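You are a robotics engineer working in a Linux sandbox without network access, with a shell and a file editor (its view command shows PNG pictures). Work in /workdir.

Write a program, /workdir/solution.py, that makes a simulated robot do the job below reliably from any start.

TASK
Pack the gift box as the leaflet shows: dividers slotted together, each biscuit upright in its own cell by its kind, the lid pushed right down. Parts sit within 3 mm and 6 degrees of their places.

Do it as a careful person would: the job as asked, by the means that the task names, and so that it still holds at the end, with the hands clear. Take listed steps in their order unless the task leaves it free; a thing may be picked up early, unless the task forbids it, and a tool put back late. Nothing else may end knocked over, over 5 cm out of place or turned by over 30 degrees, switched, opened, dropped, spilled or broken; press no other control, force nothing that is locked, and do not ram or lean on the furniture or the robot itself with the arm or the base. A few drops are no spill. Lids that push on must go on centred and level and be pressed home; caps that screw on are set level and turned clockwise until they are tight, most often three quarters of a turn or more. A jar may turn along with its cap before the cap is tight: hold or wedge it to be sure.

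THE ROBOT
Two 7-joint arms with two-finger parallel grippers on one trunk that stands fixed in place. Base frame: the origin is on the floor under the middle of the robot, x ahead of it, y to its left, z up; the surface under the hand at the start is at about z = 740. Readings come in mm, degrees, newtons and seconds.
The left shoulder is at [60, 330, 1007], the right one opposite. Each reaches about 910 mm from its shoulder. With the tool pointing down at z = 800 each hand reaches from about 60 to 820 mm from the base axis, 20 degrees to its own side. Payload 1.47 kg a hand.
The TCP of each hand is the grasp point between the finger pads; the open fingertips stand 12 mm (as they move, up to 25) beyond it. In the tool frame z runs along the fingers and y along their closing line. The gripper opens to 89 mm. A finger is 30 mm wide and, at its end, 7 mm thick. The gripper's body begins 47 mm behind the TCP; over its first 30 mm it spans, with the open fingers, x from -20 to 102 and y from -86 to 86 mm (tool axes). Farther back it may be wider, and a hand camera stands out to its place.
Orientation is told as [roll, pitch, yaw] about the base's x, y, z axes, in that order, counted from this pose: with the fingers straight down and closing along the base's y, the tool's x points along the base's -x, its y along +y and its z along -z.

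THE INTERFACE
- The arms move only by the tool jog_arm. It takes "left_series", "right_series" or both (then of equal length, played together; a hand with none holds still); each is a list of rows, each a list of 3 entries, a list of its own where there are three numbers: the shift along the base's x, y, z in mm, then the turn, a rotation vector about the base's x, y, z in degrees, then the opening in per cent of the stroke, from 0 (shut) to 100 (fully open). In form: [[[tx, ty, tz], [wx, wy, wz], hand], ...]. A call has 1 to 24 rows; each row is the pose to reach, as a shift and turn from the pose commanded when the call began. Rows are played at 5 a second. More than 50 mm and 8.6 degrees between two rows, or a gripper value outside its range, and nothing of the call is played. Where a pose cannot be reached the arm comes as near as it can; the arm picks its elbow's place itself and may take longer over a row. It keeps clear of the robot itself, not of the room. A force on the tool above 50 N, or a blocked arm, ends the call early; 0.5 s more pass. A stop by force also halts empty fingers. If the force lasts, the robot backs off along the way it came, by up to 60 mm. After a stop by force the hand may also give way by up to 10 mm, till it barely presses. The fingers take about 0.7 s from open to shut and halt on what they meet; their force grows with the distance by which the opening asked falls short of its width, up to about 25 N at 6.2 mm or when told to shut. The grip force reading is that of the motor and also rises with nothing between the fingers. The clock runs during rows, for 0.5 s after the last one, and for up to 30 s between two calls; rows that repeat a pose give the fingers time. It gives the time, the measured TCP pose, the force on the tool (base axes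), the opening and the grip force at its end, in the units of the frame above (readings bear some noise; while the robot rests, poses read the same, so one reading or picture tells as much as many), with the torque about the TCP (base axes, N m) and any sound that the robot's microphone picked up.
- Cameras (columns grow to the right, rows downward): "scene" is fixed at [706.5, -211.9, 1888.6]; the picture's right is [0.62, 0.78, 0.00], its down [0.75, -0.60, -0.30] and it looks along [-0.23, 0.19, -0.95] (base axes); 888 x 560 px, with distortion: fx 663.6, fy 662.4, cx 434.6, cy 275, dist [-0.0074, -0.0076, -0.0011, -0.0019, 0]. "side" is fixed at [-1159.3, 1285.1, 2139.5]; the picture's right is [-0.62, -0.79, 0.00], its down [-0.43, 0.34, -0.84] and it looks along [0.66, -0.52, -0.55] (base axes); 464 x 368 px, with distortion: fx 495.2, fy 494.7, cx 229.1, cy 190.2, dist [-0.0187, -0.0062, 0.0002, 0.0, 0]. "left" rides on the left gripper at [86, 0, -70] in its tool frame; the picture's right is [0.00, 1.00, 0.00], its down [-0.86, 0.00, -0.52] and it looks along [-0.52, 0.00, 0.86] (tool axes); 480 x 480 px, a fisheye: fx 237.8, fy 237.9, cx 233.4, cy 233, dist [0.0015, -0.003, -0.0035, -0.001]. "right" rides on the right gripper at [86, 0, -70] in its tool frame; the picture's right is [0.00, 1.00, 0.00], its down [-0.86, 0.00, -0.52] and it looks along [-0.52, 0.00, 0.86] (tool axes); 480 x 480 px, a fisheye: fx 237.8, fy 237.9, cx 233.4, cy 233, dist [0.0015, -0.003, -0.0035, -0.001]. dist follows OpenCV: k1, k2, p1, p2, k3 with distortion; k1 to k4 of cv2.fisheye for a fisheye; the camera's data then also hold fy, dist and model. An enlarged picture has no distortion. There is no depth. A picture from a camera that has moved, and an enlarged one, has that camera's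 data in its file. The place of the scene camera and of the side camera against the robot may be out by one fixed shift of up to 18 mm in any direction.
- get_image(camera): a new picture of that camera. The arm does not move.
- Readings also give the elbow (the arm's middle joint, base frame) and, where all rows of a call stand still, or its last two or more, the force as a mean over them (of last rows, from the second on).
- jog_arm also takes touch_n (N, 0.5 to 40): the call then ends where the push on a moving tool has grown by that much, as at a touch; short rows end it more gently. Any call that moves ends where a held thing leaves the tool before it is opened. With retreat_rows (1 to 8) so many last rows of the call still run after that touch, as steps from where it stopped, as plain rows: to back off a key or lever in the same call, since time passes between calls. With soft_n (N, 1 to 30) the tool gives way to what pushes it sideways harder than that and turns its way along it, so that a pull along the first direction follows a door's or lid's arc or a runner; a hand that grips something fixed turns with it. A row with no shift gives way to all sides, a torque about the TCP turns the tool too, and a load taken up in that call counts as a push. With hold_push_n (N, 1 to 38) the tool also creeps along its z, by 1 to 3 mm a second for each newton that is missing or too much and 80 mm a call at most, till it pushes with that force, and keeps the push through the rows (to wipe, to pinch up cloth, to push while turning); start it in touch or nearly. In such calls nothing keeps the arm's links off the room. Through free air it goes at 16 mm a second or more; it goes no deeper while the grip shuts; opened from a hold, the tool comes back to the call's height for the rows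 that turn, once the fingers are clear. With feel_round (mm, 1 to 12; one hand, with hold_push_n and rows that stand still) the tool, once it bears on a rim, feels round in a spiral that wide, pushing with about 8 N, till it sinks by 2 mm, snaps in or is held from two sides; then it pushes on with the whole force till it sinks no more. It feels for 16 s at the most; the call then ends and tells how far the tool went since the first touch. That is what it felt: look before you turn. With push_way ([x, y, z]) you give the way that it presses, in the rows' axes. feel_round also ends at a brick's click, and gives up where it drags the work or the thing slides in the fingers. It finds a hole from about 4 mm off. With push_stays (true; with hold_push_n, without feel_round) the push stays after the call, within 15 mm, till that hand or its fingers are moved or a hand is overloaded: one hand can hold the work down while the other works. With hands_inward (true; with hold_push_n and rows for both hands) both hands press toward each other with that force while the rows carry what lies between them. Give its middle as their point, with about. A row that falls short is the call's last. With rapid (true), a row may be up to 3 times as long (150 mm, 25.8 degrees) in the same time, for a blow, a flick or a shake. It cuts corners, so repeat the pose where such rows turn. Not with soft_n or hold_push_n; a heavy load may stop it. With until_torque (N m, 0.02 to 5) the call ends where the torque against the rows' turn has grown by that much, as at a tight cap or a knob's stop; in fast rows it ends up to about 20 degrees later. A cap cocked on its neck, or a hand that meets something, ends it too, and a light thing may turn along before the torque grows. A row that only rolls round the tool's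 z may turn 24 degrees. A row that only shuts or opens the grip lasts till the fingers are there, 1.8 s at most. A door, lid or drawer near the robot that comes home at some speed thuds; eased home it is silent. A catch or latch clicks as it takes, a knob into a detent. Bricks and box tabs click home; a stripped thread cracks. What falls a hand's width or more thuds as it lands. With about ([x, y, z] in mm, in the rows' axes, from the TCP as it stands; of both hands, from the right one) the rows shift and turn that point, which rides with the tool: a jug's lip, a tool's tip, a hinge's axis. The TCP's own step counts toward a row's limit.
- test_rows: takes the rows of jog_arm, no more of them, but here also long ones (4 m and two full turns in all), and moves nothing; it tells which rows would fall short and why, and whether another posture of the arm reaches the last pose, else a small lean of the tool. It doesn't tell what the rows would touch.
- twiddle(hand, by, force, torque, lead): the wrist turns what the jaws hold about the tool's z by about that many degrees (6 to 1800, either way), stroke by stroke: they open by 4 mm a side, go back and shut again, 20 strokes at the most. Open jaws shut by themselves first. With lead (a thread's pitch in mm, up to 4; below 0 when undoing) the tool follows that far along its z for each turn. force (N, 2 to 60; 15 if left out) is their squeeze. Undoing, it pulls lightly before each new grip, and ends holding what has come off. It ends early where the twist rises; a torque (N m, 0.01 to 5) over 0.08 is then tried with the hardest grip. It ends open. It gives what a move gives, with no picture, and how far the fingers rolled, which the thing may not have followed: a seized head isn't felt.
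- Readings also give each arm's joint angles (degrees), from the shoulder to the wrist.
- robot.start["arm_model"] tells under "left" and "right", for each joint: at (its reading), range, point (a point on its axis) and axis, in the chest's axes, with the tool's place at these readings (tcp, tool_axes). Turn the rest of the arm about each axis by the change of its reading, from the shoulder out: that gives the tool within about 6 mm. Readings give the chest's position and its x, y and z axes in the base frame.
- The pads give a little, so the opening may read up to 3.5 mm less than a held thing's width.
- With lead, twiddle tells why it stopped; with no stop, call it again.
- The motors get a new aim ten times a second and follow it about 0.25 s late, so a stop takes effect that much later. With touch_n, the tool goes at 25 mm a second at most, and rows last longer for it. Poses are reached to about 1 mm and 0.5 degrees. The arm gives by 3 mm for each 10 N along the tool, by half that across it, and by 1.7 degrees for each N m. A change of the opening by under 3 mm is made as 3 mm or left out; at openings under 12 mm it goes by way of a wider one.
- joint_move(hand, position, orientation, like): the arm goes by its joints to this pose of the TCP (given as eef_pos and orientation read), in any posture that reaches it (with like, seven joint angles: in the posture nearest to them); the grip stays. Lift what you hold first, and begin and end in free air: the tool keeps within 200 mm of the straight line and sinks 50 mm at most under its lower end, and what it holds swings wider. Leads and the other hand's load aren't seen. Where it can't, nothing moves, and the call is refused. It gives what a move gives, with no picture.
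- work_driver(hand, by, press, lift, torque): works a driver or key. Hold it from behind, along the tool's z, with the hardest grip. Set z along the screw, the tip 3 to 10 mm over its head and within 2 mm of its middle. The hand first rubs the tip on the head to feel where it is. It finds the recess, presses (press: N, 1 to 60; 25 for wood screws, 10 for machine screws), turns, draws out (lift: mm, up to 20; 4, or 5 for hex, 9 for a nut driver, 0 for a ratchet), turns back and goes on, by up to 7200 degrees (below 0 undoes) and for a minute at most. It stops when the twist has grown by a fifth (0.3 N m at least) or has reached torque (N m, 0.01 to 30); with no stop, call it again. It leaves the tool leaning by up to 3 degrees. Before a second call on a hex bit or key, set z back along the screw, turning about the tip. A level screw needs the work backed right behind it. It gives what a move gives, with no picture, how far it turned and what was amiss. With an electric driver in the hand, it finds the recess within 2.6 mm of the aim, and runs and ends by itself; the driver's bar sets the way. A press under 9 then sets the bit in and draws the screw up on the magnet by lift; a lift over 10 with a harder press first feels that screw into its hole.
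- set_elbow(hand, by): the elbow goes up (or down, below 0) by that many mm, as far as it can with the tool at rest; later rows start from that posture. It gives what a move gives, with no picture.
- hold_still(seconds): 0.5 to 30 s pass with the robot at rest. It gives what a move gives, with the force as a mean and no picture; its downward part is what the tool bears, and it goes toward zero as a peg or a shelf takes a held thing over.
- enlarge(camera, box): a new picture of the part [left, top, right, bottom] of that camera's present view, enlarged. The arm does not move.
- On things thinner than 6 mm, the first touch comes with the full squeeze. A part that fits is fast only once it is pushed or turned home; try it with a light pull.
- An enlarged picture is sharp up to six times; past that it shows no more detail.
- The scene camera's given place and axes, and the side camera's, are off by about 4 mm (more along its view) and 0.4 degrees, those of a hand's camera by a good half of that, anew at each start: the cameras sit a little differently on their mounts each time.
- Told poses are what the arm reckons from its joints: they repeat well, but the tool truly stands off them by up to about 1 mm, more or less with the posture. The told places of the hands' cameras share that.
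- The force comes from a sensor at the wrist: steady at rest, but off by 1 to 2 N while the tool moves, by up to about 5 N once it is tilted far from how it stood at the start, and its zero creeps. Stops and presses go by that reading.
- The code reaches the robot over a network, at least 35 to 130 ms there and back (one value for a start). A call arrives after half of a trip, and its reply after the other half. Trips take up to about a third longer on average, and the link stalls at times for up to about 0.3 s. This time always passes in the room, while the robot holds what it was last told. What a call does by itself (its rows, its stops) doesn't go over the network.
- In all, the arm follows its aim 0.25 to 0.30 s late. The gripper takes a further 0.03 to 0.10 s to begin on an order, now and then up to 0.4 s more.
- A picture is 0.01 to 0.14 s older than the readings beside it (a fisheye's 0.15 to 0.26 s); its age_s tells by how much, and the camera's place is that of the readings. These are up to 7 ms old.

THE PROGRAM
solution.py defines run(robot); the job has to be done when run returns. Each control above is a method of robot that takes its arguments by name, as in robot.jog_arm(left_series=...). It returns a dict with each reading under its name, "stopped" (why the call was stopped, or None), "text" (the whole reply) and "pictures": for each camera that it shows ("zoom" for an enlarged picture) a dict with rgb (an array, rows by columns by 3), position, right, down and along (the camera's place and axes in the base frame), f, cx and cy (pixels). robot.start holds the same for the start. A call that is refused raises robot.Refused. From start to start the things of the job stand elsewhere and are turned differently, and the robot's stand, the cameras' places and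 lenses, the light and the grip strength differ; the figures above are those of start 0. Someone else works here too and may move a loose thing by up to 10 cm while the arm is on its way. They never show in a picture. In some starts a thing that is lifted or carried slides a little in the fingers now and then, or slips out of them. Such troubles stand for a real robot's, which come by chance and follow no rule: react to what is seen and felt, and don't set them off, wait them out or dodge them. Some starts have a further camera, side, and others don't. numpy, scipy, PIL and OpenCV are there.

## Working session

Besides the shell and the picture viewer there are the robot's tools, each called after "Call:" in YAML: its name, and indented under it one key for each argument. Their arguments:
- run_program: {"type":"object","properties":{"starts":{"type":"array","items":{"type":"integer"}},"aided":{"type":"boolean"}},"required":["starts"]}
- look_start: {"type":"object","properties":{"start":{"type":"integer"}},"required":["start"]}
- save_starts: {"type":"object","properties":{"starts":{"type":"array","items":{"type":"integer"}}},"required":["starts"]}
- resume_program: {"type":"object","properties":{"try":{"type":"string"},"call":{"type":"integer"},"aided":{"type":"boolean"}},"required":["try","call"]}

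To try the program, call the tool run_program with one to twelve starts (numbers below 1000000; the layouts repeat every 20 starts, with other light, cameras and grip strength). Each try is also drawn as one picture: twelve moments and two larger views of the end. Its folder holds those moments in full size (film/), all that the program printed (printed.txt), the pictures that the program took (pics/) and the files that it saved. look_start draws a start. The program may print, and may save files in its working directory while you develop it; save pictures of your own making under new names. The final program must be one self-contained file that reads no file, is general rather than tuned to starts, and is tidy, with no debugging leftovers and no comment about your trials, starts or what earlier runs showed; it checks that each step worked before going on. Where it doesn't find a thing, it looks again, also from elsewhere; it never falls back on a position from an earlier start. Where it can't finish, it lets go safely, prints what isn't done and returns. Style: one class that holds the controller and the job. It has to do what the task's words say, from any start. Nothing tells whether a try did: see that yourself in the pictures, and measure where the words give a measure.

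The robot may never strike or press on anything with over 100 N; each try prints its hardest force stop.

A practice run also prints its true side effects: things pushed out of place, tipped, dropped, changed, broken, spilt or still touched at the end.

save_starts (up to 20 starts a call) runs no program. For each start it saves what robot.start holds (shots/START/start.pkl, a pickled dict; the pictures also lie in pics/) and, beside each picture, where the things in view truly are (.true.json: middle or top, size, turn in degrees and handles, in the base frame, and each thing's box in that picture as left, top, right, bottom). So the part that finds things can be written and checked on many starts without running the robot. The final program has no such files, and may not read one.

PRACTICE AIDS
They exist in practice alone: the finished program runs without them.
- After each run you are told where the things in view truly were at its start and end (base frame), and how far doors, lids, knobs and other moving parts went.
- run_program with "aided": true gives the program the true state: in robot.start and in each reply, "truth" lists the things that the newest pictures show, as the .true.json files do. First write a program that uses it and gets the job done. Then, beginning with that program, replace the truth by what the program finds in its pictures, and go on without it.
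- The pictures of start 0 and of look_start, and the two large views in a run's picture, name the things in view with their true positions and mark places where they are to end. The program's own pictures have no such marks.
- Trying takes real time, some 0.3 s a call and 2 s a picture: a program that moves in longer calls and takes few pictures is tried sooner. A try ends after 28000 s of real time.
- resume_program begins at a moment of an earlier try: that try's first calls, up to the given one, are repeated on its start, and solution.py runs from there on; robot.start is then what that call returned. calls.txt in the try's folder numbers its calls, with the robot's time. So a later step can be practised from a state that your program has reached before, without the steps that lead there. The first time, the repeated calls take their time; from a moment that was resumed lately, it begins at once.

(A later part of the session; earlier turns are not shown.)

View /workdir/v/m044_last.png

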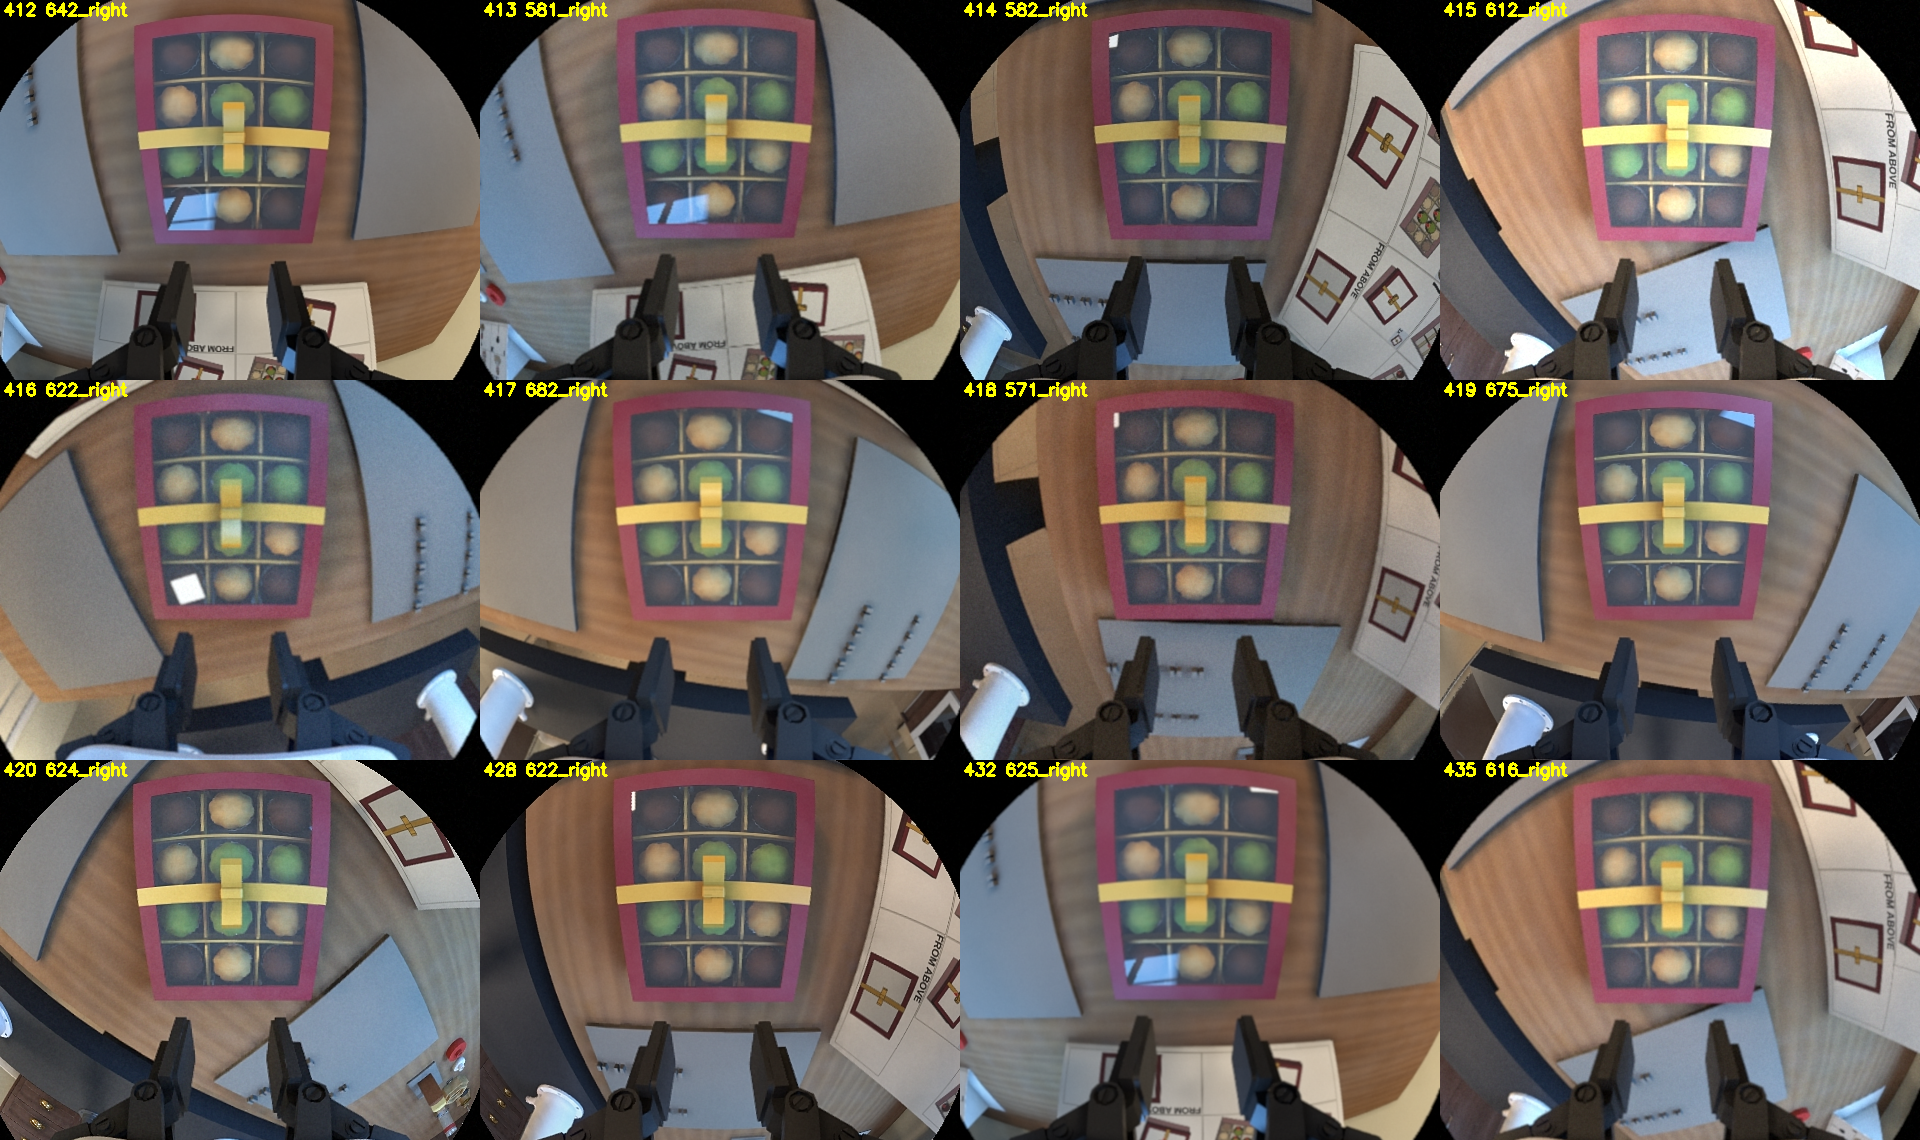

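View /workdir/v/m044_fd.png

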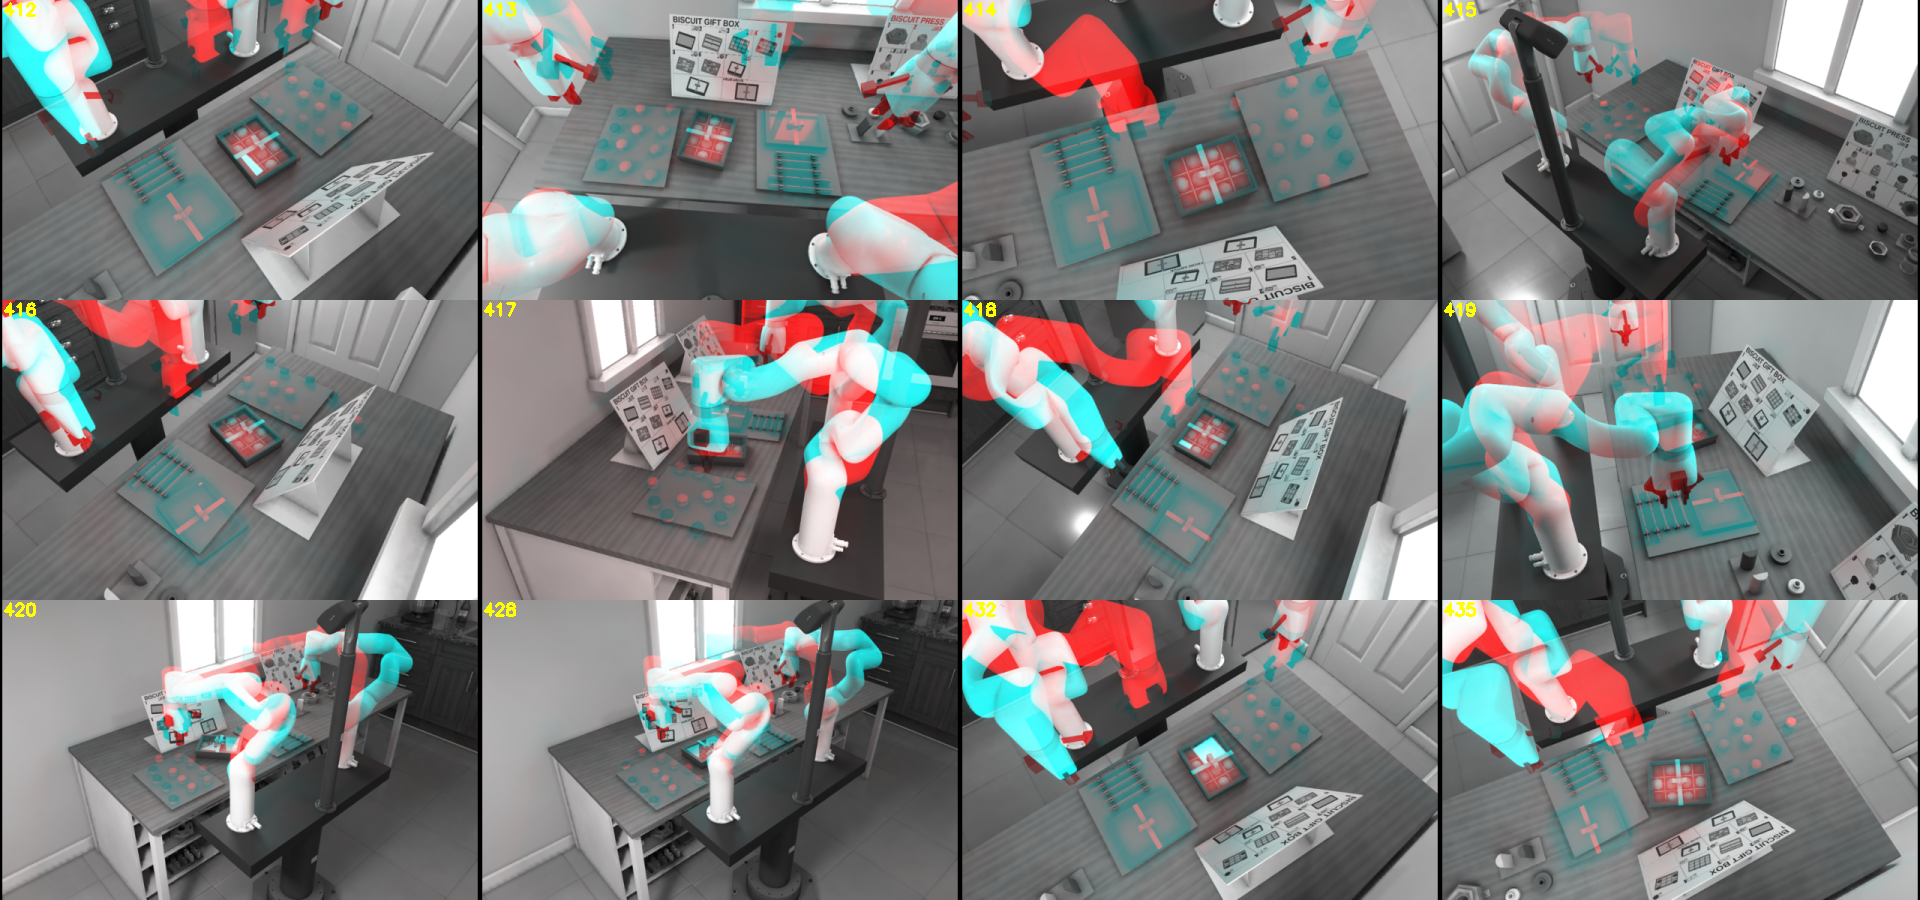

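```bash
cd /workdir && ls runs/044_start412 | head -20; head -c 1500 runs/044_start412/calls.txt; echo; for r in runs/043_* runs/044_*; do echo -n "$r: "; grep -ciE "thud|left the|leaves|slip|crack" $r/calls.txt; done; cat runs/043_*/printed.txt runs/044_*/printed.txt | wc -c; sed -n 1,420p solution.py
```

```text
calls.txt
film
film.png
pics
printed.txt
solution.py
1 2.6 s joint_move
2 5.2 s joint_move
3 6.6 s jog_arm
4 6.6 s get_image
5 8.3 s jog_arm
6 10.9 s jog_arm
7 10.9 s get_image
8 13.0 s joint_move
9 18.4 s jog_arm
10 21.3 s jog_arm
11 21.4 s get_image
12 24.6 s jog_arm
13 24.7 s get_image
14 27.9 s jog_arm
15 28.0 s get_image
16 31.1 s jog_arm
17 31.2 s get_image
18 37.1 s jog_arm
19 40.4 s jog_arm
20 40.4 s get_image
21 43.6 s jog_arm
22 43.6 s get_image
23 46.8 s jog_arm
24 46.9 s get_image
25 50.0 s jog_arm
26 50.1 s get_image
27 55.9 s jog_arm
28 56.0 s get_image
29 58.3 s joint_move
30 65.9 s jog_arm
31 66.0 s get_image
32 67.7 s jog_arm
33 67.8 s get_image
34 69.3 s jog_arm
35 69.4 s get_image
36 72.0 s jog_arm
37 73.2 s jog_arm
38 75.8 s jog_arm
39 77.1 s jog_arm
40 78.5 s jog_arm
41 81.6 s jog_arm
42 81.6 s get_image
43 86.4 s jog_arm
44 87.5 s jog_arm
45 88.6 s jog_arm
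46 90.1 s jog_arm
47 91.5 s jog_arm
48 91.6 s get_image
49 92.8 s jog_arm
50 95.9 s jog_arm
51 96.0 s get_image
52 103.1 s jog_arm
53 103.2 s get_image
54 104.7 s jog_arm
55 104.8 s get_image
56 105.9 s jog_arm
57 106.0 s get_image
58 108.5 s jog_arm
59 109.5 s jog_arm
60 112.2 s jog_arm
61 113.3 s jog_arm
62 114.8 s jog_arm
63 117.9 s jog_arm
64 118.0 s get_image
65 122.6 s jog_arm
66 123.7 s jog_arm
67 124.8 s jog_arm
68 126.3 s jog_arm
69 127.5 s jog_arm
70 127.6 s get_image
71 128.9 s jog_arm
72 132.2 s jog_arm
73 132.2 s get_image
74 139.4 s jog_arm
75 139.5 s get_image
76 141.2 s jog_arm
77 141.3 s get_image
78 142.6 s jog_arm
79 142.7 s get_image

runs/043_start345: 0
runs/043_start401: 0
runs/043_start402: 0
runs/043_start403: 0
runs/043_start404: 0
runs/043_start405: 0
runs/043_start406: 0
runs/043_start407: 0
runs/043_start408: 0
runs/043_start409: 0
runs/043_start410: 0
runs/043_start411: 0
runs/044_start412: 0
runs/044_start413: 0
runs/044_start414: 0
runs/044_start415: 0
runs/044_start416: 0
runs/044_start417: 0
runs/044_start418: 0
runs/044_start419: 0
runs/044_start420: 0
runs/044_start428: 0
runs/044_start432: 0
runs/044_start435: 0
0
"""Packs the biscuit gift box: dividers, biscuits, lid. Lengths are in mm, angles in degrees."""
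from contextlib import suppress
from itertools import chain, product
from types import SimpleNamespace

import cv2
import numpy as np
from scipy.linalg import block_diag
from scipy.optimize import least_squares
from scipy.spatial.transform import Rotation

# The robot.
SIDE = {'left': 1, 'right': -1}
OTHER = {'left': 'right', 'right': 'left'}
SHOULDER = {hand: np.array([60, 330 * side, 1007]) for hand, side in SIDE.items()}
STROKE = 88.8
TOOL_DOWN = np.diag([-1.0, 1.0, -1.0])
WRIST = 247  # behind the TCP
CAMERA_OFFSET = 86  # along the tool's x
X, Y, UP = np.eye(3)

# The work.
TABLE = 740.0
TRAY = TABLE + 10
BOX = np.array([106.0, 80.5, 42.0])  # half length, half width, height
WALL = 3.0
FLOOR = TABLE + 4
RIM = TABLE + BOX[2]
LID = np.array([110.3, 84.8, 23.0])
WINDOW = np.array([93.15, 67.65])
DIVIDER_HEIGHT = 24.0
DIVIDER_THICKNESS = 2.6
LONG, SHORT = 204.0, 153.0
BISCUIT_HALF_HEIGHT = 16.0
LEAFLET_WIDTH = 425
LEAFLET_SIDE = np.array([(0, 0, 0), (141, 0, 265), (180, 0, 0)])  # the corners of its stand, seen from one end

# The leaflet, in its order and in the box's frame. Dividers: length, x, y, turn.
DIVIDERS = [(LONG, 0, 26, 0), (LONG, 0, -26, 0), (SHORT, 0, 0, 90), (SHORT, 52, 0, 90), (SHORT, -52, 0, 90)]
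CELLS = {'chocolate': [(78, 52), (78, -52), (-78, 52), (-78, -52)],
         'vanilla': [(78, 0), (-78, 0), (26, 52), (-26, -52)],
         'pistachio': [(-26, 52), (26, -52), (26, 0), (-26, 0)]}


# ---------------------------------------------------------------- geometry

def pose(place=(0, 0, 0), axes=np.eye(3)):
    result = np.eye(4)
    result[:3, :3], result[:3, 3] = axes, place
    return result


def twist(x=0, y=0, z=0, about_x=0, about_y=0, about_z=0):
    """A shift and a turn (rotation vector) as a pose."""
    return pose((x, y, z), Rotation.from_rotvec([about_x, about_y, about_z], degrees=True).as_matrix())


def level(x, y, z, yaw=0):
    return twist(x, y, z, 0, 0, yaw)


def downward(x, y, z, yaw):
    """The pose of a tool that points straight down."""
    return level(x, y, z, yaw) @ pose(axes=TOOL_DOWN)


def inverse(frame):
    return pose(-frame[:3, :3].T @ frame[:3, 3], frame[:3, :3].T)


def apply(frame, points):
    return np.asarray(points, float) @ frame[:3, :3].T + frame[:3, 3]


def raised(frame, by):
    return level(0, 0, by) @ frame


def unit(vectors):
    vectors = np.asarray(vectors, float)
    return vectors / (np.linalg.norm(vectors, axis=-1, keepdims=True) + 1e-12)


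def wrap(angle, period=360):
    return (angle + period / 2) % period - period / 2


def heading(frame):
    """How far a frame is turned about the vertical, its tilt aside."""
    _, _, z, w = Rotation.from_matrix(frame[:3, :3]).as_quat()
    return wrap(2 * np.degrees(np.arctan2(z, w)))


def tool_yaw(tool):
    return heading(tool @ pose(axes=TOOL_DOWN))


def standing_on(place, axis):
    """A frame at a place whose z is this axis."""
    across = unit(np.cross(axis, (1, 0.01, 0.1)))
    return pose(place, np.column_stack([np.cross(across, axis), across, axis]))


def turn_between(start, end):
    return Rotation.from_matrix(end[:3, :3] @ start[:3, :3].T).as_rotvec(degrees=True)


def angle_between(a, b):
    return np.degrees(np.arccos(np.clip(unit(a) @ unit(b), -1, 1)))


def near(a, b, distance, angle):
    return np.linalg.norm(a[:3, 3] - b[:3, 3]) < distance and np.linalg.norm(turn_between(a, b)) < angle


def apart(a, b):
    """The distance between two points, seen from above."""
    return np.hypot(a[0] - b[0], a[1] - b[1])


def ramp(values, low, high):
    return np.clip((values - low) / (high - low), 0, 1)


def search(score, middle, scatter, rounds):
    """Seeks the best score by rounds of random tries, each drawn round the best of the round before."""
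    random = np.random.default_rng(0)
    steps = random.standard_normal((300, len(scatter))) @ scatter
    for _ in range(rounds):
        tries = middle + steps
        scores = score(tries)
        best = tries[np.argsort(-scores)[:20]]
        steps = random.standard_normal((150, 20)) @ (best - (middle + best.mean(0)) / 2) / np.sqrt(20)
        middle = best.mean(0)
    return middle, scores.max()


def azimuth(hand, place):
    return np.degrees(np.arctan2(place[1] - SHOULDER[hand][1], place[0] - SHOULDER[hand][0]))


def wrist_angle(hand, tool):
    """The last joint's angle when the tool points downward and the elbow is up."""
    return wrap(SIDE[hand] * (180 + tool_yaw(tool) - azimuth(hand, tool[:3, 3])))


def overreach(hand, tool):
    """By how much a pose lies beyond the arm's easy reach."""
    x, y, z = apply(inverse(tool), SHOULDER[hand])
    return max(np.hypot(np.hypot(x, y) - 76, z + WRIST) - 632, 0)


def cramp(hand, tool):
    """By how much a pose brings the wrist too near the shoulder."""
    return max(185 - apart(apply(tool, (0, 0, -WRIST)), SHOULDER[hand]), 0)


def fingertip(opening):
    """How far the fingertips stand beyond the TCP."""
    return np.interp(opening, [0, 22, 42, 53, 67, 89], [24.4, 25.1, 23.8, 22.4, 19.4, 12.2])


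def hand_blocks(opening):
    """One half of a hand as blocks in the tool's frame, each given by two corners: from the fingertip to the wrist."""
    tip, half = fingertip(opening), opening / 2
    return np.array([[(-15, 0, tip - 16), (15, half + 8, tip)], [(-15, 0, tip - 40), (15, half + 13.5, tip - 7.5)],
                     [(-20, 0, -47), (20, half + 28, tip - 38)], [(-40, 0, -130), (108, 62, -47)],
                     [(-55, 0, -330), (55, 55, -130)]])


def hand_points(tool, opening):
    """Points all over a hand."""
    shares = np.array(list(product(np.linspace(0, 1, 4), np.linspace(-1, 1, 5), np.linspace(0, 1, 5))))
    return apply(tool, np.vstack([low + (high - low) * shares for low, high in hand_blocks(opening)]))


def clearance(tool, opening, points):
    """The gap between a hand and the nearest of these points; below 0 where one is inside it."""
    local, blocks = apply(inverse(tool), points)[:, None], hand_blocks(opening)
    gaps = np.maximum(blocks[:, 0] - local, local - blocks[:, 1])
    gaps[..., 1] = np.abs(local[..., 1]) - blocks[:, 1, 1]
    return (np.linalg.norm(np.maximum(gaps, 0), axis=-1) + np.minimum(gaps.max(-1), 0)).min(initial=1000)


def sweep(hand, start, goal, wrist_now, step):
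    """Poses on the straight way to a goal; they spin the way that keeps the wrist off its stop."""
    wrist = wrist_angle(hand, goal) - wrist_now
    swing = azimuth(hand, goal[:3, 3]) - azimuth(hand, start[:3, 3]) + SIDE[hand] * wrist
    spin = swing + wrap(tool_yaw(goal) - tool_yaw(start) - swing)
    spun = level(0, 0, 0, spin) @ start
    lean = spun[:3, :3].T @ turn_between(spun, goal)
    shift = goal[:3, 3] - start[:3, 3]
    count = int(max(np.linalg.norm(shift) / step, (abs(spin) + np.linalg.norm(lean)) / 8.3)) + 1
    return [pose(start[:3, 3] + shift * share, (level(0, 0, 0, spin * share) @ start @ twist(0, 0, 0, *lean * share))[:3, :3])
            for share in np.arange(1, count + 1) / count]


# ---------------------------------------------------------------- pictures

def make_view(picture, tool, opening, mount):
    """A hand camera's picture with its geometry; mount corrects the camera's told pose."""
    axes = Rotation.from_matrix(np.column_stack([picture['right'], picture['down'], picture['along']]))
    told = pose(picture['position'], axes.as_matrix())
    view = SimpleNamespace(told=told, camera=told @ mount, tool=tool, opening=opening,
                           rgb=cv2.GaussianBlur(picture['rgb'].astype(np.float32), (0, 0), 0.6),
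                           focal=np.array([picture['f'], picture['fy']]),
                           centre=np.array([picture['cx'], picture['cy']]), lens=picture['dist'])
    view.eye = view.camera[:3, 3]
    free = np.zeros(view.rgb.shape[:2], np.uint8)
    cv2.circle(free, tuple(np.int32(view.centre)), 250, 1, -1)
    free[int(view.centre[1]) + 130:] = 0
    tip, half = fingertip(opening), opening / 2
    for side in (1, -1):
        for part in (((tip, 8), (tip - 38, 13)), ((tip - 36, 22), (-47, max(22, 58 - half)))):
            corners = [(x, side * (half + y), z) for x in (-15, 16) for z, thick in part for y in (0, thick)]
            cv2.fillConvexPoly(free, cv2.convexHull(np.int32(project(view, apply(tool, corners)) + 0.5)), 0)
    view.free = free.astype(np.float32)
    return view


def align(view, box):
    """Corrects a view's camera so that the box, as measured in that view, comes to lie in this frame."""
    view.camera = box @ inverse(view.box) @ view.camera
    view.eye = view.camera[:3, 3]


def lens_factor(view, angle):
    return np.polyval([*view.lens[::-1], 1], angle ** 2)


def project(view, points):
    local = apply(inverse(view.camera), points)
    radius = np.linalg.norm(local[..., :2], axis=-1) + 1e-9
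    angle = np.minimum(np.arctan2(radius, local[..., 2]), 1.35)
    return local[..., :2] * (angle * lens_factor(view, angle) / radius)[..., None] * view.focal + view.centre


def sight(view, pixels):
    """The unit rays through these pixels, in the base frame."""
    flat = (pixels - view.centre) / view.focal
    angle = bent = np.linalg.norm(flat, axis=-1) + 1e-12
    for _ in range(4):
        angle = bent / lens_factor(view, angle)
    local = np.concatenate([flat * (np.sin(angle) / bent)[..., None], np.cos(angle)[..., None]], -1)
    return local @ view.camera[:3, :3].T


def sample(image, pixels):
    pixels = np.asarray(pixels, np.float32)
    values = cv2.remap(image, pixels.reshape(-1, pixels.shape[-2], 2), None, cv2.INTER_LINEAR)
    return values.reshape(pixels.shape[:-1] + image.shape[2:])


def colours(rgb):
    """Brightness, warmth (blue to red) and tint (green to magenta), all as logarithms.

    Shade and the light's colour move the first two, but hardly the tint."""
    red, green, blue = np.moveaxis(np.log(rgb + 6), -1, 0)
    return np.stack([(red + green + blue) / 3, red - blue, red + blue - 2 * green], -1)


def plan(view, height, middle, reach, grain):
    """The picture laid out on a level plane: its points, their colours and which are seen."""
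    steps = np.arange(-reach, reach + grain / 2, grain)
    x, y = np.meshgrid(middle[0] + steps, middle[1] + steps)
    points = np.dstack([x, y, np.full_like(x, height)])
    pixels = project(view, points)
    return points, colours(sample(view.rgb, pixels)), sample(view.free, pixels) > 0.99


# ---------------------------------------------------------------- box, lid, leaflet

def oblong(size, profile):
    """The magenta box or lid, with its frame under its middle; profile lists its side's corners as (inset, height)."""
    def outline(eye):
        for out, way, half, reach in ((X, Y, size[0], size[1] - 7), (Y, X, size[1], size[0] - 7)):
            for sign in (1, -1):
                inset, height = max(profile, key=lambda p: (half - p[0] - sign * eye @ out) / (eye[2] - p[1]))
                for step in np.linspace(-reach, reach, int(reach / 1.5)):
                    yield sign * out * (half - inset) + way * step + UP * height, way, sign * out

    return SimpleNamespace(size=size, outline=outline, tint=1)


def plate(length):
    """A yellow divider, with its frame in its middle."""
    def outline(eye):
        for way, first, second in ((X, Y, UP), (UP, X, Y), (Y, UP, X)):
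            reach = max(half @ way - 4, 0.4)
            for a, b in product((first, -first), (second, -second)):
                if (eye @ a > half @ first) != (eye @ b > half @ second):
                    for step in np.linspace(-reach, reach, max(int(reach / 1.5), 5)):
                        yield (a + b) * half + way * step, way, b if eye @ a > half @ first else a

    half = np.array([length, DIVIDER_THICKNESS, DIVIDER_HEIGHT]) / 2
    return SimpleNamespace(outline=outline, tint=-1)


BOX_SHAPE = oblong(BOX, [(0, 0), (0, BOX[2] - 1.7), (1, BOX[2])])
LID_SHAPE = oblong(LID, [(0, 0), (0, LID[2])])


def trace(view, form, frame, reach):
    """Seeks the step in tint within reach pixels of each point of a shape's silhouette."""
    points, along, outward = map(np.array, zip(*form.outline(apply(inverse(frame), view.eye))))
    pixels = project(view, apply(frame, points))
    tangent = unit(project(view, apply(frame, points + along)) - pixels)
    normal = tangent[:, ::-1] * [-1, 1]
    normal *= np.sign(np.sum((project(view, apply(frame, points + outward)) - pixels) * normal, 1))[:, None]
    steps = np.arange(-reach - 2, reach + 2.01, 0.25)
    lines = pixels[:, None] + normal[:, None] * steps[:, None]
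    rgb = np.mean([sample(view.rgb, lines + tangent[:, None] * side) for side in (-0.6, 0, 0.6)], 0)
    tint = np.clip(form.tint * colours(rgb)[..., 2], -0.12, 0.55)
    ink = form.tint * rgb @ [1, -2, 1]
    steps, drop, slope = steps[8:-8], tint[:, 2:-14] - tint[:, 14:-2], ink[:, 5:-11] - ink[:, 11:-5]
    coarse = np.argmax(drop * (1 - 0.4 * (steps / reach) ** 2), 1)
    fine = np.argmax(np.where(np.abs(steps - steps[coarse, None]) <= 1.5, slope, 0), 1).clip(2, len(steps) - 3)
    index = np.arange(len(points))
    before, peak, after = (slope[index, fine + k] for k in (-2, 0, 2))
    offset = steps[fine] + 0.5 * np.clip(0.5 * (before - after) / np.minimum(before - 2 * peak + after, -1e-6), -1, 1)
    seen = np.min([sample(view.free, pixels + normal * k) for k in (-2, 0, 2.5)], 0) > 0.5
    found = seen & (drop[index, coarse] > (0.17 if form.tint > 0 else 0.12)) & (peak >= np.maximum(before, after))
    return SimpleNamespace(points=points[found], along=along[found], seen=points[seen], seen_along=along[seen],
                           rays=sight(view, pixels + normal * offset[:, None])[found] @ view.camera[:3, :3])


def misfit(edges, camera, frame):
    """By how many pixels the traced edges miss the shape."""
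    local = inverse(camera) @ frame
    planes = unit(np.cross(apply(local, edges.points), edges.along @ local[:3, :3].T))
    return 238 * np.sum(planes * edges.rays, 1)


def tamed(errors):
    """Errors in pixels, shrunk where they are large, so that stray edges count for little."""
    return 0.5 * np.arcsinh(errors / 0.5)


def fit_shape(views, form, frame, spread, reaches=(8, 4, 2)):
    """Fits a shape to its edges. spread tells how far it may be off in each of its own six freedoms.

    Returns its frame, or None where the pictures don't bear it out."""
    spread = np.array(spread, float)
    free = np.flatnonzero(spread)
    change = np.zeros(6)

    def errors(values):
        change[free] = values
        moved = frame @ twist(*change)
        return np.concatenate([tamed(misfit(t, v.camera, moved)) for t, v in zip(traces, views)] + [values / spread[free]])

    for reach in reaches:
        traces = [trace(view, form, frame @ twist(*change), reach) for view in views]
        result = least_squares(errors, change[free])
        change[free] = result.x
    seen = np.vstack([t.seen_along for t in traces]).sum(0)
    fitting = np.vstack([t.along for t in traces])[np.abs(result.fun[:-len(free)]) < tamed(1.2)].sum(0)
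    ends_missing = spread[0] and fitting[1:].sum() < max(2, 0.2 * seen[1:].sum())
    if ends_missing or fitting.sum() < 0.4 * seen.sum() or fitting[0] < 15:
        return None
    return frame @ twist(*change)


def fit_mount(views, box):
    """Finds how the camera sits on the hand from views of the box; returns that, the box and the share of edges that fit."""
    values = np.zeros(9)

    def unpack(x):
        return twist(*x[:6]), box @ level(x[6], x[7], 0, x[8])

    def errors(x):
        mount, frame = unpack(x)
        return np.concatenate([misfit(t, v.told @ mount, frame) for t, v in zip(traces, views)]
                              + [x[:3] / 2, x[3:6] / 0.1])

    for reach in (9, 4, 2):
        mount, frame = unpack(values)
        for view in views:
            view.camera = view.told @ mount
        traces = [trace(view, BOX_SHAPE, frame, reach) for view in views]
        values = least_squares(errors, values, loss='soft_l1', f_scale=0.3).x
    mount, frame = unpack(values)
    share = min(np.sum(np.abs(misfit(t, v.told @ mount, frame)) < 1) / max(len(t.seen), 1) for t, v in zip(traces, views))
    return mount, frame, share


def seek_frame(view, lid, base=TABLE):
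    """Finds the box, or the lid, which looks like it but has a ribbon, anywhere in a view and at about this height."""
    form = LID_SHAPE if lid else BOX_SHAPE
    top, band, grain = form.size[2], 16 if lid else 4, 3
    magenta = 0
    for height, weight in ((top - 1, 0.6), (top - 6 if lid else 8, 0.4)):
        points, colour, seen = plan(view, base + height, view.eye, 450, grain)
        magenta = magenta + weight * np.where(seen, ramp(colour[..., 2], 0.15, 0.5), 0.4)
    x, y = np.meshgrid(*[np.arange(-48, 49) * grain] * 2)
    candidates = []
    for yaw in range(0, 180, 3):
        local = apply(level(0, 0, 0, -yaw), np.dstack([x, y, 0 * x]))
        ring = np.abs(np.max(np.abs(local[..., :2]) - form.size[:2], -1) + band / 2) < band / 2
        score = cv2.matchTemplate(np.float32(magenta), np.float32(ring / ring.sum()), cv2.TM_CCORR)
        for _ in range(2):
            _, best, _, (column, row) = cv2.minMaxLoc(score)
            candidates.append((best, *points[row + 48, column + 48, :2], yaw))
            cv2.circle(score, (column, row), 40, 0, -1)
    tried = []
    for best, x, y, yaw in sorted(candidates, reverse=True):
        if best < 0.55 or len(tried) == 5:
            break
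        if any(apart((x, y), other) < 12 and abs(wrap(yaw - other[2], 180)) < 5 for other in tried):
            continue
        tried.append((x, y, yaw))
        frame = fit_shape([view], form, level(x, y, base, yaw), (20, 20, 15, 8 * lid, 8 * lid, 10), (12, 8, 4, 2))
        if frame is not None and ribboned(view, form, frame) == lid and (lid or abs(frame[2, 3] - TABLE) < 13):
            return frame
    return None


def ribboned(view, form, frame):
    """Whether a ribbon crosses the long sides near their middle."""
    spots = [(x, side * (form.size[1] - 2), form.size[2]) for side in (1, -1) for x in range(-30, 31, 2)]
```

```bash
cd /workdir && sed -n 421,800p solution.py
```

```text
    pixels = project(view, apply(frame, spots))
    return bool(np.sum((colours(sample(view.rgb, pixels))[:, 2] < 0) & (sample(view.free, pixels) > 0.5)) >= 4)


def within(frame, half, points, margin=0):
    """Which points lie over an oblong."""
    return np.all(np.abs(apply(inverse(frame), points)[..., :2]) < np.add(half[:2], margin), -1)


def seek_leaflet(views, box):
    """Points all over the leaflet's stand, with a margin at its ends; it rises from a long white edge on the table."""
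    paper = False
    for view in views:
        points, colour, seen = plan(view, TABLE + 1, box[:3, 3], 560, 3)
        wood = np.median(colour[seen & within(box, BOX, points, 60) & ~within(box, BOX, points, 20)], 0)
        white = colour[..., 0] - wood[0] - 0.6 * (colour[..., 1] - wood[1])
        paper = paper | (seen & (white > 0.55) & (np.abs(colour[..., 2]) < 0.2) & ~within(box, BOX, points, 3))
    x, y = np.meshgrid(*[np.arange(-75, 76) * 3] * 2)
    edges = []
    for yaw in range(-40, 41, 2):
        local = apply(level(0, 0, 0, -yaw), np.dstack([x, y, 0 * x]))
        step = np.sign(local[..., 0]) * np.exp(-np.abs(local[..., 0]) / 12) * (np.abs(local[..., 1]) < LEAFLET_WIDTH / 2)
        score = cv2.filter2D(np.float32(paper), -1, step / step.clip(0).sum(), borderType=cv2.BORDER_CONSTANT)
        _, best, _, (column, row) = cv2.minMaxLoc(score * (points[..., 0] > box[0, 3] + 90))
        edges.append((best, *points[row, column, :2], yaw))
    best, x, y, yaw = max(edges)
    points = [a * LEAFLET_SIDE[1] + b * LEAFLET_SIDE[2] + Y * along * (LEAFLET_WIDTH / 2 + 15)
              for a in np.linspace(0, 1, 23) for b in np.linspace(0, 1, 14) for along in np.linspace(-1, 1, 34)
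              if a * b == 0 or (abs(along) == 1 and a + b <= 1)]
    return apply(level(x, y, TABLE, yaw), points) if best > 0.3 else None


def covers(points, eye, place):
    """Whether a thing, given by points all over it, lies in the line of sight to a place."""
    ray = unit(place - eye)
    return np.linalg.norm(np.cross(points - eye, ray), axis=1).min(initial=1000) < 10


def hide_lid(view, lid):
    """Takes what a lid's frame and ribbon cover out of a view; its window stays."""
    rows, columns = np.indices(view.free.shape)
    rays = sight(view, np.dstack([columns, rows])) @ lid[:3, :3]
    eye = apply(inverse(lid), view.eye)
    top, bottom = (np.abs(eye + rays * (height - eye[2]) / np.minimum(rays[..., 2:], -1e-3))[..., :2]
                   for height in (LID[2], 0))
    window = np.all(top < WINDOW - 2, -1) & (top[..., 0] > 11) & np.all(bottom < LID[:2] - 6, -1)
    beside = np.any(top > LID[:2] + 2, -1) & np.any(bottom > LID[:2] + 2, -1)
    view.free *= window | beside


def rim_points(frame, half, heights):
    """Points round an oblong at these heights."""
    points = [(a, b) for a in np.linspace(-1, 1, 27) for b in (-1, 1)]
    points += [point[::-1] for point in points]
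    return apply(frame, [(a * half[0], b * half[1], z) for a, b in points for z in heights])


# ---------------------------------------------------------------- biscuits

# A biscuit as rings (radius, height over its middle): the iced top and the paper cup.
ICING = np.array([(19.4, -1.2), (19.5, 4.5), (18.2, 8.2), (14.8, 12.2), (8, 15.2), (0, 16)])
CUP = np.array([(17, -16), (20.6, -1.5)])
AROUND = np.column_stack([f(np.linspace(0, 2 * np.pi, 32, endpoint=False)) for f in (np.cos, np.sin)])
SKIN = np.array([(*way * radius, height) for radius, height in (*ICING, *CUP) for way in AROUND[::2]])
CONTRAST = np.array([2.0, 2.5, 3.5])  # the weights of brightness, warmth and tint
PATCH, PATCH_GRAIN = 60, 0.5


def likeness(colour, kind):
    """How well colours suit a kind's icing, the icing of any kind (None) or the paper 'cup', from 0 to 1."""
    warmth, tint = colour[..., 1], colour[..., 2]
    if kind is None:
        return np.max([likeness(colour, other) for other in CELLS], 0)
    if kind == 'cup':
        return ramp(warmth, 0.5, 0.25) * ramp(np.abs(tint), 0.25, 0.12) * ramp(colour[..., 0], 3.6, 4.2)
    if kind == 'pistachio':
        return ramp(tint, -0.4, -0.65)
    if kind == 'vanilla':
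        return ramp(tint, -0.06, -0.16) * ramp(tint, -0.7, -0.55)
    return ramp(tint, 0.04, 0.12) * ramp(tint, 0.55, 0.4) * ramp(warmth, -0.2, 0.1)


def seek_biscuits(view, height=TRAY + 18):
    """Round patches of a biscuit's size and colour: (kind, place); the kind is None where only the cup shows."""
    grain = 2
    points, colour, seen = plan(view, height, view.eye, 420, grain)
    smooth, inside = (cv2.GaussianBlur(colour, (0, 0), size / grain) for size in (2, 6))
    rings = [np.roll(smooth, tuple(np.int32(way * 28 / grain)), (0, 1)) for way in AROUND[::2]]
    contrasts = np.sort([np.linalg.norm((inside - ring) * CONTRAST, axis=-1).clip(0, 1.5) for ring in rings], 0)
    score = cv2.GaussianBlur(np.float32(contrasts[:8].mean(0)), (0, 0), 2)
    darker = np.median([ring[..., 0] for ring in rings], 0) - inside[..., 0]
    whole = cv2.erode(np.uint8(seen), cv2.getStructuringElement(cv2.MORPH_ELLIPSE, (19, 19)), borderValue=0) > 0
    found = []
    for row, column in np.argwhere((score > 0.45) & (score == cv2.dilate(score, np.ones((17, 17)))) & whole):
        core = smooth[row - 5:row + 6, column - 5:column + 6]
        likes = {kind: likeness(core, kind).mean() for kind in CELLS}
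        likes['chocolate'] *= darker[row, column] > -0.35
        kind = max(likes, key=likes.get)
        if likes[kind] + likeness(core, 'cup').mean() * (darker[row, column] < -0.25) > 0.4:
            found.append((kind if likes[kind] > 0.2 else None, points[row, column]))
    return found


def face_on(view, place, kind):
    """The part of a view round a place, as if seen face on."""
    toward = unit(view.eye - place)
    across = unit(np.cross(toward, view.camera[:3, 1]))
    frame = pose(place, np.column_stack([across, np.cross(toward, across), toward]))
    x, y = np.meshgrid(*[np.arange(-PATCH, PATCH, PATCH_GRAIN)] * 2)
    pixels = project(view, apply(frame, np.dstack([x, y, 0 * x])))
    colour = colours(cv2.GaussianBlur(sample(view.rgb, pixels), (0, 0), 0.8))
    smooth = cv2.GaussianBlur(colour, (0, 0), 1.5)
    return SimpleNamespace(frame=frame, distance=np.linalg.norm(view.eye - place), free=sample(view.free, pixels),
                           colour=np.float32(colour * CONTRAST),
                           likes=[np.float32(likeness(smooth, part)) for part in (kind, 'cup')])


def silhouette(patch, rings, places, axes):
    """The outline of a stack of rings in a patch, for many poses at once: poses by directions by 2."""
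    places, axes = apply(inverse(patch.frame), places), axes @ patch.frame[:3, :3]
    ways = np.column_stack([AROUND, np.zeros(len(AROUND))])
    radial = unit(ways - (axes @ ways.T)[..., None] * axes[:, None])
    points = (places[:, None, None] + rings[:, 1:] * axes[:, None, None] + rings[:, :1] * radial[:, :, None])
    flat = points[..., :2] * patch.distance / (patch.distance - points[..., 2:])
    outermost = np.argmax(np.einsum('pkri,ki->pkr', flat, AROUND), -1)
    return np.take_along_axis(flat, outermost[..., None, None], 2)[:, :, 0]


def evidence(patch, places, axes):
    """How well a patch bears out each of many poses of a biscuit; about 1 for a true one."""
    def read(image, points):
        return sample(image, (points + PATCH) / PATCH_GRAIN)

    outlines = [silhouette(patch, rings, places, axes) for rings in (ICING, CUP)]
    facing = axes @ patch.frame[:3, 2]
    total = 0
    for own, other, like, in_front in zip(outlines, outlines[::-1], patch.likes, (facing > 0, facing <= 0)):
        beyond = np.max(own @ AROUND.T - np.sum(other * AROUND, -1)[:, None], -1)
        shown = np.where(in_front[:, None], 1, ramp(beyond, 0.5, 2.5)) * read(patch.free, own)
        step = np.linalg.norm(read(patch.colour, own - AROUND * 1.1) - read(patch.colour, own + AROUND * 1.1), axis=-1)
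        inner, outer = read(like, own - AROUND * 2.5), read(like, own + AROUND * 2.5)
        worth = np.tanh(step) * (0.4 + 0.6 * inner) + 0.25 * (inner - outer) - 0.25
        total = total + np.mean(shown * worth, 1) * np.where(in_front, 1, 0.6)
    return total


def fit_biscuit(views, kind, place, axis, spread, sway, rounds=10):
    """Searches round a pose; spread (3 by 3) scales the random shifts, sway the random turns of the axis."""
    def score(tries):
        return np.mean([evidence(patch, tries[:, :3], unit(tries[:, 3:])) for patch in patches], 0)

    patches = [face_on(view, place, kind) for view in views]
    best, worth = search(score, np.concatenate([place, axis]), block_diag(spread, np.radians(sway) * np.eye(3)), rounds)
    return SimpleNamespace(kind=kind, place=best[:3], axis=unit(best[3:]), score=worth)


def size_up_biscuit(views, kind, place):
    """The likeliest pose of a biscuit near a place: flat on its base or its top, tilted or on its side."""
    flat = fit_biscuit(views, kind, place, UP if kind else -UP, np.diag([4, 4, 7]), 0)
    free = fit_biscuit(views, kind, flat.place, flat.axis, np.eye(3) * 2, 15, 14)
    if free.score < 0.6 or kind is None:
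        starts = [-flat.axis] + [np.append(way, 0) for way in AROUND[::4]]
        free = max([free] + [fit_biscuit(views, kind, place, axis, np.diag([5, 5, 7]), 18, 14) for axis in starts],
                   key=lambda biscuit: biscuit.score)
    rests = min(abs(free.place[2] - BISCUIT_HALF_HEIGHT - height) for height in (TABLE, TRAY)) < 2.2
    turn = angle_between(free.axis, flat.axis)
    best = free if (free.score > flat.score + 0.04 if turn > 60 else turn > 10 and not rests) else flat
    best.sure = best.score > (0.35 if best is flat else 0.43)
    return best


def seated_biscuit(views, kind, middle):
    """Where a biscuit of this kind stands upright in the cell with this middle, or None if none does."""
    biscuit = fit_biscuit(views, kind, middle, UP, np.diag([2.5, 2.5, 0]), 0, 6)
    top = biscuit.place + [(*way * radius, 14) for way in AROUND for radius in (5, 10, 14)]
    iced = np.mean([likeness(colours(sample(view.rgb, project(view, top))), kind) for view in views])
    return biscuit.place if biscuit.score > 0.38 and iced > 0.7 and apart(biscuit.place, middle) < 7.5 else None


def seek_change(before, after):
    """The place in the box where two views of it from one pose differ by a biscuit. None if nowhere."""
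    x, y = np.meshgrid(*[np.arange(8 - half, half - 8, 2.0) for half in BOX[:2]])
    points = np.dstack([x, y, np.full_like(x, 30)])
    old, new = (cv2.GaussianBlur(colours(sample(view.rgb, project(view, apply(view.box, points)))), (0, 0), 1)
                for view in (before, after))
    change = np.linalg.norm((new - old - np.median(new - old, (0, 1))) * CONTRAST, axis=-1)
    change = cv2.GaussianBlur(ramp(change, 0.3, 0.8), (0, 0), 6, borderType=cv2.BORDER_CONSTANT)
    return apply(after.box, points.reshape(-1, 3)[change.argmax()]) if change.max() > 0.4 else None


# ---------------------------------------------------------------- loose dividers

def yellowness(colour):
    return ramp(colour[..., 2], -0.04, -0.2) * ramp(colour[..., 1], -0.3, 0)


def seek_dividers(view, length, height=TRAY + DIVIDER_HEIGHT / 2):
    """Yellow strips as long as a divider: the frame at the middle of each, how well it suits and how broad it is."""
    grain = 2
    points, colour, seen = plan(view, height, view.eye, 360, grain)
    yellow, cells = np.float32(yellowness(colour) * seen), length / grain
    candidates = []
    for yaw in np.arange(0, 180, 1.5):
        turn = cv2.getRotationMatrix2D((len(yellow) // 2,) * 2, yaw, 1)
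        turned, places = (cv2.warpAffine(np.float32(image), turn, yellow.shape) for image in (yellow, points))
        pieces, spots, broad = (cv2.blur(turned, size) for size in ((11, 1), (5, 3), (int(cells) | 1, 13)))
        line = np.sort([np.roll(pieces, round(share * cells), 1) for share in np.linspace(-0.41, 0.41, 8)], 0)[:2].mean(0)
        beyond = np.maximum(*(np.roll(spots, side * round(0.53 * cells + 3), 1) for side in (1, -1)))
        score = line + 0.2 * broad - 0.5 * beyond
        for peak in zip(*np.nonzero((score > 0.55) & (score == cv2.dilate(score, np.ones((9, 31)))))):
            candidates.append(SimpleNamespace(place=places[peak], frame=level(*places[peak], yaw),
                                              score=score[peak], breadth=broad[peak]))
    strips = []
    for strip in sorted(candidates, key=lambda strip: -strip.score):
        if not any(lies_along(strip.frame, other.frame, 14) for other in strips):
            strips.append(strip)
    return strips


def lies_along(frame, other, distance):
    """Whether one strip lies on the line of another."""
    return within(other, (80, distance), frame[:3, 3]) and abs(frame[:3, 0] @ other[:3, 0]) > np.cos(np.radians(20))


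def fit_divider(views, length, frame):
    """Searches for a divider round a frame; returns the best frame and its score."""
    def moved(tries):
        turns = Rotation.from_matrix(frame[:3, :3]) * Rotation.from_euler('xyz', tries[..., 3:], degrees=True)
        return apply(frame, tries[..., :3]), turns.as_matrix()

    def step(view, image, points, outward):
        inner, outer = (sample(image, project(view, points + outward * k)) for k in (-1, 1))
        return np.mean(np.tanh((outer[..., 1] - inner[..., 1]) / 0.2) * inner[..., 2] * outer[..., 2], 1)

    def score(tries):
        middle, axes = moved(tries)
        middle, along, normal, up = (part[:, None] for part in (middle, *axes.transpose(2, 0, 1)))
        line = middle + np.linspace(-0.47, 0.47, 14)[:, None] * length * along
        across = middle + np.array([[-8], [0], [8]]) * up
        total = 0
        for view, image in zip(views, images):
            out = unit(np.cross(along, view.eye - middle))
            corner = sum(np.sign(np.sum(out * way, -1, keepdims=True)) * way * size / 2
                         for way, size in ((normal, DIVIDER_THICKNESS), (up, DIVIDER_HEIGHT)))
            face = sample(image, project(view, np.hstack([line + up * 7, line - up * 7])))
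            total = total + 0.3 * np.mean(face[..., 0] * face[..., 2], 1)
            for side in (1, -1):
                total += 0.25 * step(view, image, line + side * corner, side * 1.5 * out)
                total += 0.1 * step(view, image, across + side * along * length / 2, side * 2.5 * along)
        return total / len(views)

    images = [np.float32(np.dstack([yellowness(colour), colour[..., 2].clip(-0.5, 0), view.free]))
              for view in views for colour in [colours(view.rgb)]]
    best, worth = search(score, np.zeros(6), np.diag([9, 6, 6, 20, 4, 3]), 14)
    return pose(*moved(best)), worth


def slot_depth(views, length, frame):
    """How plainly a divider's slots show where they belong in this frame."""
    spots, side = ((-52, 0, 52), 1) if length == LONG else ((-26, 26), -1)
    points = apply(frame, [[[(x + beside, 0, side * z) for z in (5, 7, 9, 11)] for x in spots] for beside in (0, -6, 6)])
    steps = []
    for view in views:
        slot, *beside = colours(sample(view.rgb, project(view, points))) * CONTRAST
        steps.append(np.linalg.norm(slot - beside, axis=-1).min(0).mean(-1))
    return np.max(steps, 0).min()


def shows_whole(views, length, frame):
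    """Whether each sixth of a divider's length shows: by its edges or, if it has fallen, by its yellow face."""
    traces = [trace(view, plate(length), frame, 2) for view in views]
    fitting = [t.points[np.abs(misfit(t, v.camera, frame)) < 1.2] for t, v in zip(traces, views)]
    fitting, seen = (np.histogram(np.vstack(points)[:, 0], 6, (-length / 2, length / 2))[0]
                     for points in (fitting, [t.seen for t in traces]))
    face = apply(frame, list(product(np.linspace(-0.47, 0.47, 24) * length, [0], (-7, 0, 7))))
    yellow = np.mean([yellowness(colours(sample(view.rgb, project(view, face)))) for view in views], 0)
    return np.all((fitting >= 0.17 * seen + 2) | (yellow.reshape(6, -1).mean(1) > 0.75) & (abs(frame[2, 2]) < 0.9))


def settle_divider(views, length, frame):
    return fit_shape(views, plate(length), frame, (5, 5, 5, 20, 3, 3), (5, 3, 2))


def size_up_divider(views, length, rough):
    """A divider's frame from close views, however it lies, with z toward its top edge. None if it isn't there."""
    fits = [fit_divider(views, length, rough @ twist(about_x=roll)) for roll in range(0, 180, 45)]
    for frame, _ in sorted(fits, key=lambda fit: -fit[1]):
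        frame = settle_divider(views, length, frame)
        if frame is not None and shows_whole(views, length, frame):
            frame = max(frame, frame @ twist(about_x=180), key=lambda frame: slot_depth(views, length, frame))
            if slot_depth(views, length, frame) > 0.4:
                return frame
    return None


def crowding(views, tool, width, opening):
    """The share of the fingers' room, beside a divider this wide, that looks yellow or magenta in all views."""
    aside = np.outer((1, -1), np.arange(width / 2 + 2.5, opening / 2 + 10, 1.5)).ravel()
    points = apply(tool, list(product(range(-17, 18, 5), aside, fingertip(opening) - np.arange(0, 22, 4))))
    taken = 1
    for view in views:
        pixels = project(view, points)
        colour = colours(sample(view.rgb, pixels))
        taken = np.minimum(taken, yellowness(colour) + ramp(colour[:, 2], 0.25, 0.5) + 1 - sample(view.free, pixels))
    return taken.mean()


# ---------------------------------------------------------------- the job

CARRY = 842.0  # the TCP's height at which a held part clears all that lies about
HIGH = 1060.0  # the TCP's height for looking round, above the leaflet
SEATED = FLOOR + BISCUIT_HALF_HEIGHT  # the height of a packed biscuit's middle
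MEETING = (400, 0, 980)  # where a part goes from one hand to the other
STATIONS = {'left': [(470, 240, 90), (620, 330, 60), (340, 380, 110), (500, 60, 90), (680, 160, 60)],
            'right': [(420, -270, -90), (540, -330, -90), (480, 20, -90), (330, -380, -110), (330, -120, -60)]}

# Grips: the tool's pose in the frame of the part that it holds.
DIVIDER_GRIP = pose((0, 0, 17), TOOL_DOWN)
EDGES_GRIP = twist(about_x=90) @ pose((0, 0, 16), TOOL_DOWN)
LID_GRIP = pose((0, 0, 51), TOOL_DOWN)
BISCUIT_GRIP = pose((0, 0, 21), TOOL_DOWN)
CUP_GRIP = twist(about_x=180) @ pose((0, 0, 21), TOOL_DOWN)
FLANK_GRIP = twist(about_y=-90) @ pose((0, 0, 17), TOOL_DOWN)


class Packer:
    """Drives the two arms through the job."""

    def __init__(self, robot):
        self.robot = robot
        self.now = robot.start
        self.opening = {hand: STROKE for hand in SIDE}
        self.mount = {hand: np.eye(4) for hand in SIDE}
        self.source = None  # the tool's pose when it took up the present part
        self.box = None
        self.lid = None  # where the loose lid was last seen
        self.leaflet = np.zeros((0, 3))
        self.slots = []  # the dividers that are in, in the box's frame
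        self.vacated = []  # the places from which biscuits were taken
        self.misses = []  # the places where a part could not be measured or taken
        self.empty = [(kind, cell) for kind, cells in CELLS.items() for cell in cells]
        self.to_do = ['dividers', 'biscuits', 'lid']

    def pack(self):
        try:
            self.get_ready()
            for step in (self.pack_dividers, self.pack_biscuits, self.pack_lid):
                step()
                self.to_do.pop(0)
        except Exception as trouble:
            print(f'Not done: {", ".join(self.to_do)} ({trouble}).')
        for hand in SIDE:
            with suppress(self.robot.Refused):
                self.put_back(hand)
                self.park(hand)

    # ------------------------------------------------------------ moving

    def tool(self, hand):
        turn = Rotation.from_euler('xyz', self.now[hand + '_orientation'], degrees=True)
        return pose(self.now[hand + '_eef_pos'], turn.as_matrix() @ TOOL_DOWN)

    def width(self, hand):
        return self.now[hand + '_grip_width']

    def holds(self, hand, force=2):
        return self.width(hand) > self.opening[hand] + 1.2 and self.now[hand + '_gripper_force'] > force

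    def play(self, hand, poses, **options):
        """Runs the tool through these poses; False if it was stopped or fell short.

        A biscuit that comes loose may still hang between the fingers, so they close on it again."""
        start, loaded = self.tool(hand), self.holds(hand)
        for first in range(0, len(poses), 24):
            batch = poses[first:first + 24]
            rows = [[(goal[:3, 3] - start[:3, 3]).tolist(), turn_between(start, goal).tolist(),
                     100 * self.opening[hand] / STROKE] for goal in batch]
            self.now = self.robot.jog_arm(**{hand + '_series': rows}, **options)
            start = batch[-1]
            if loaded and not self.holds(hand):
```

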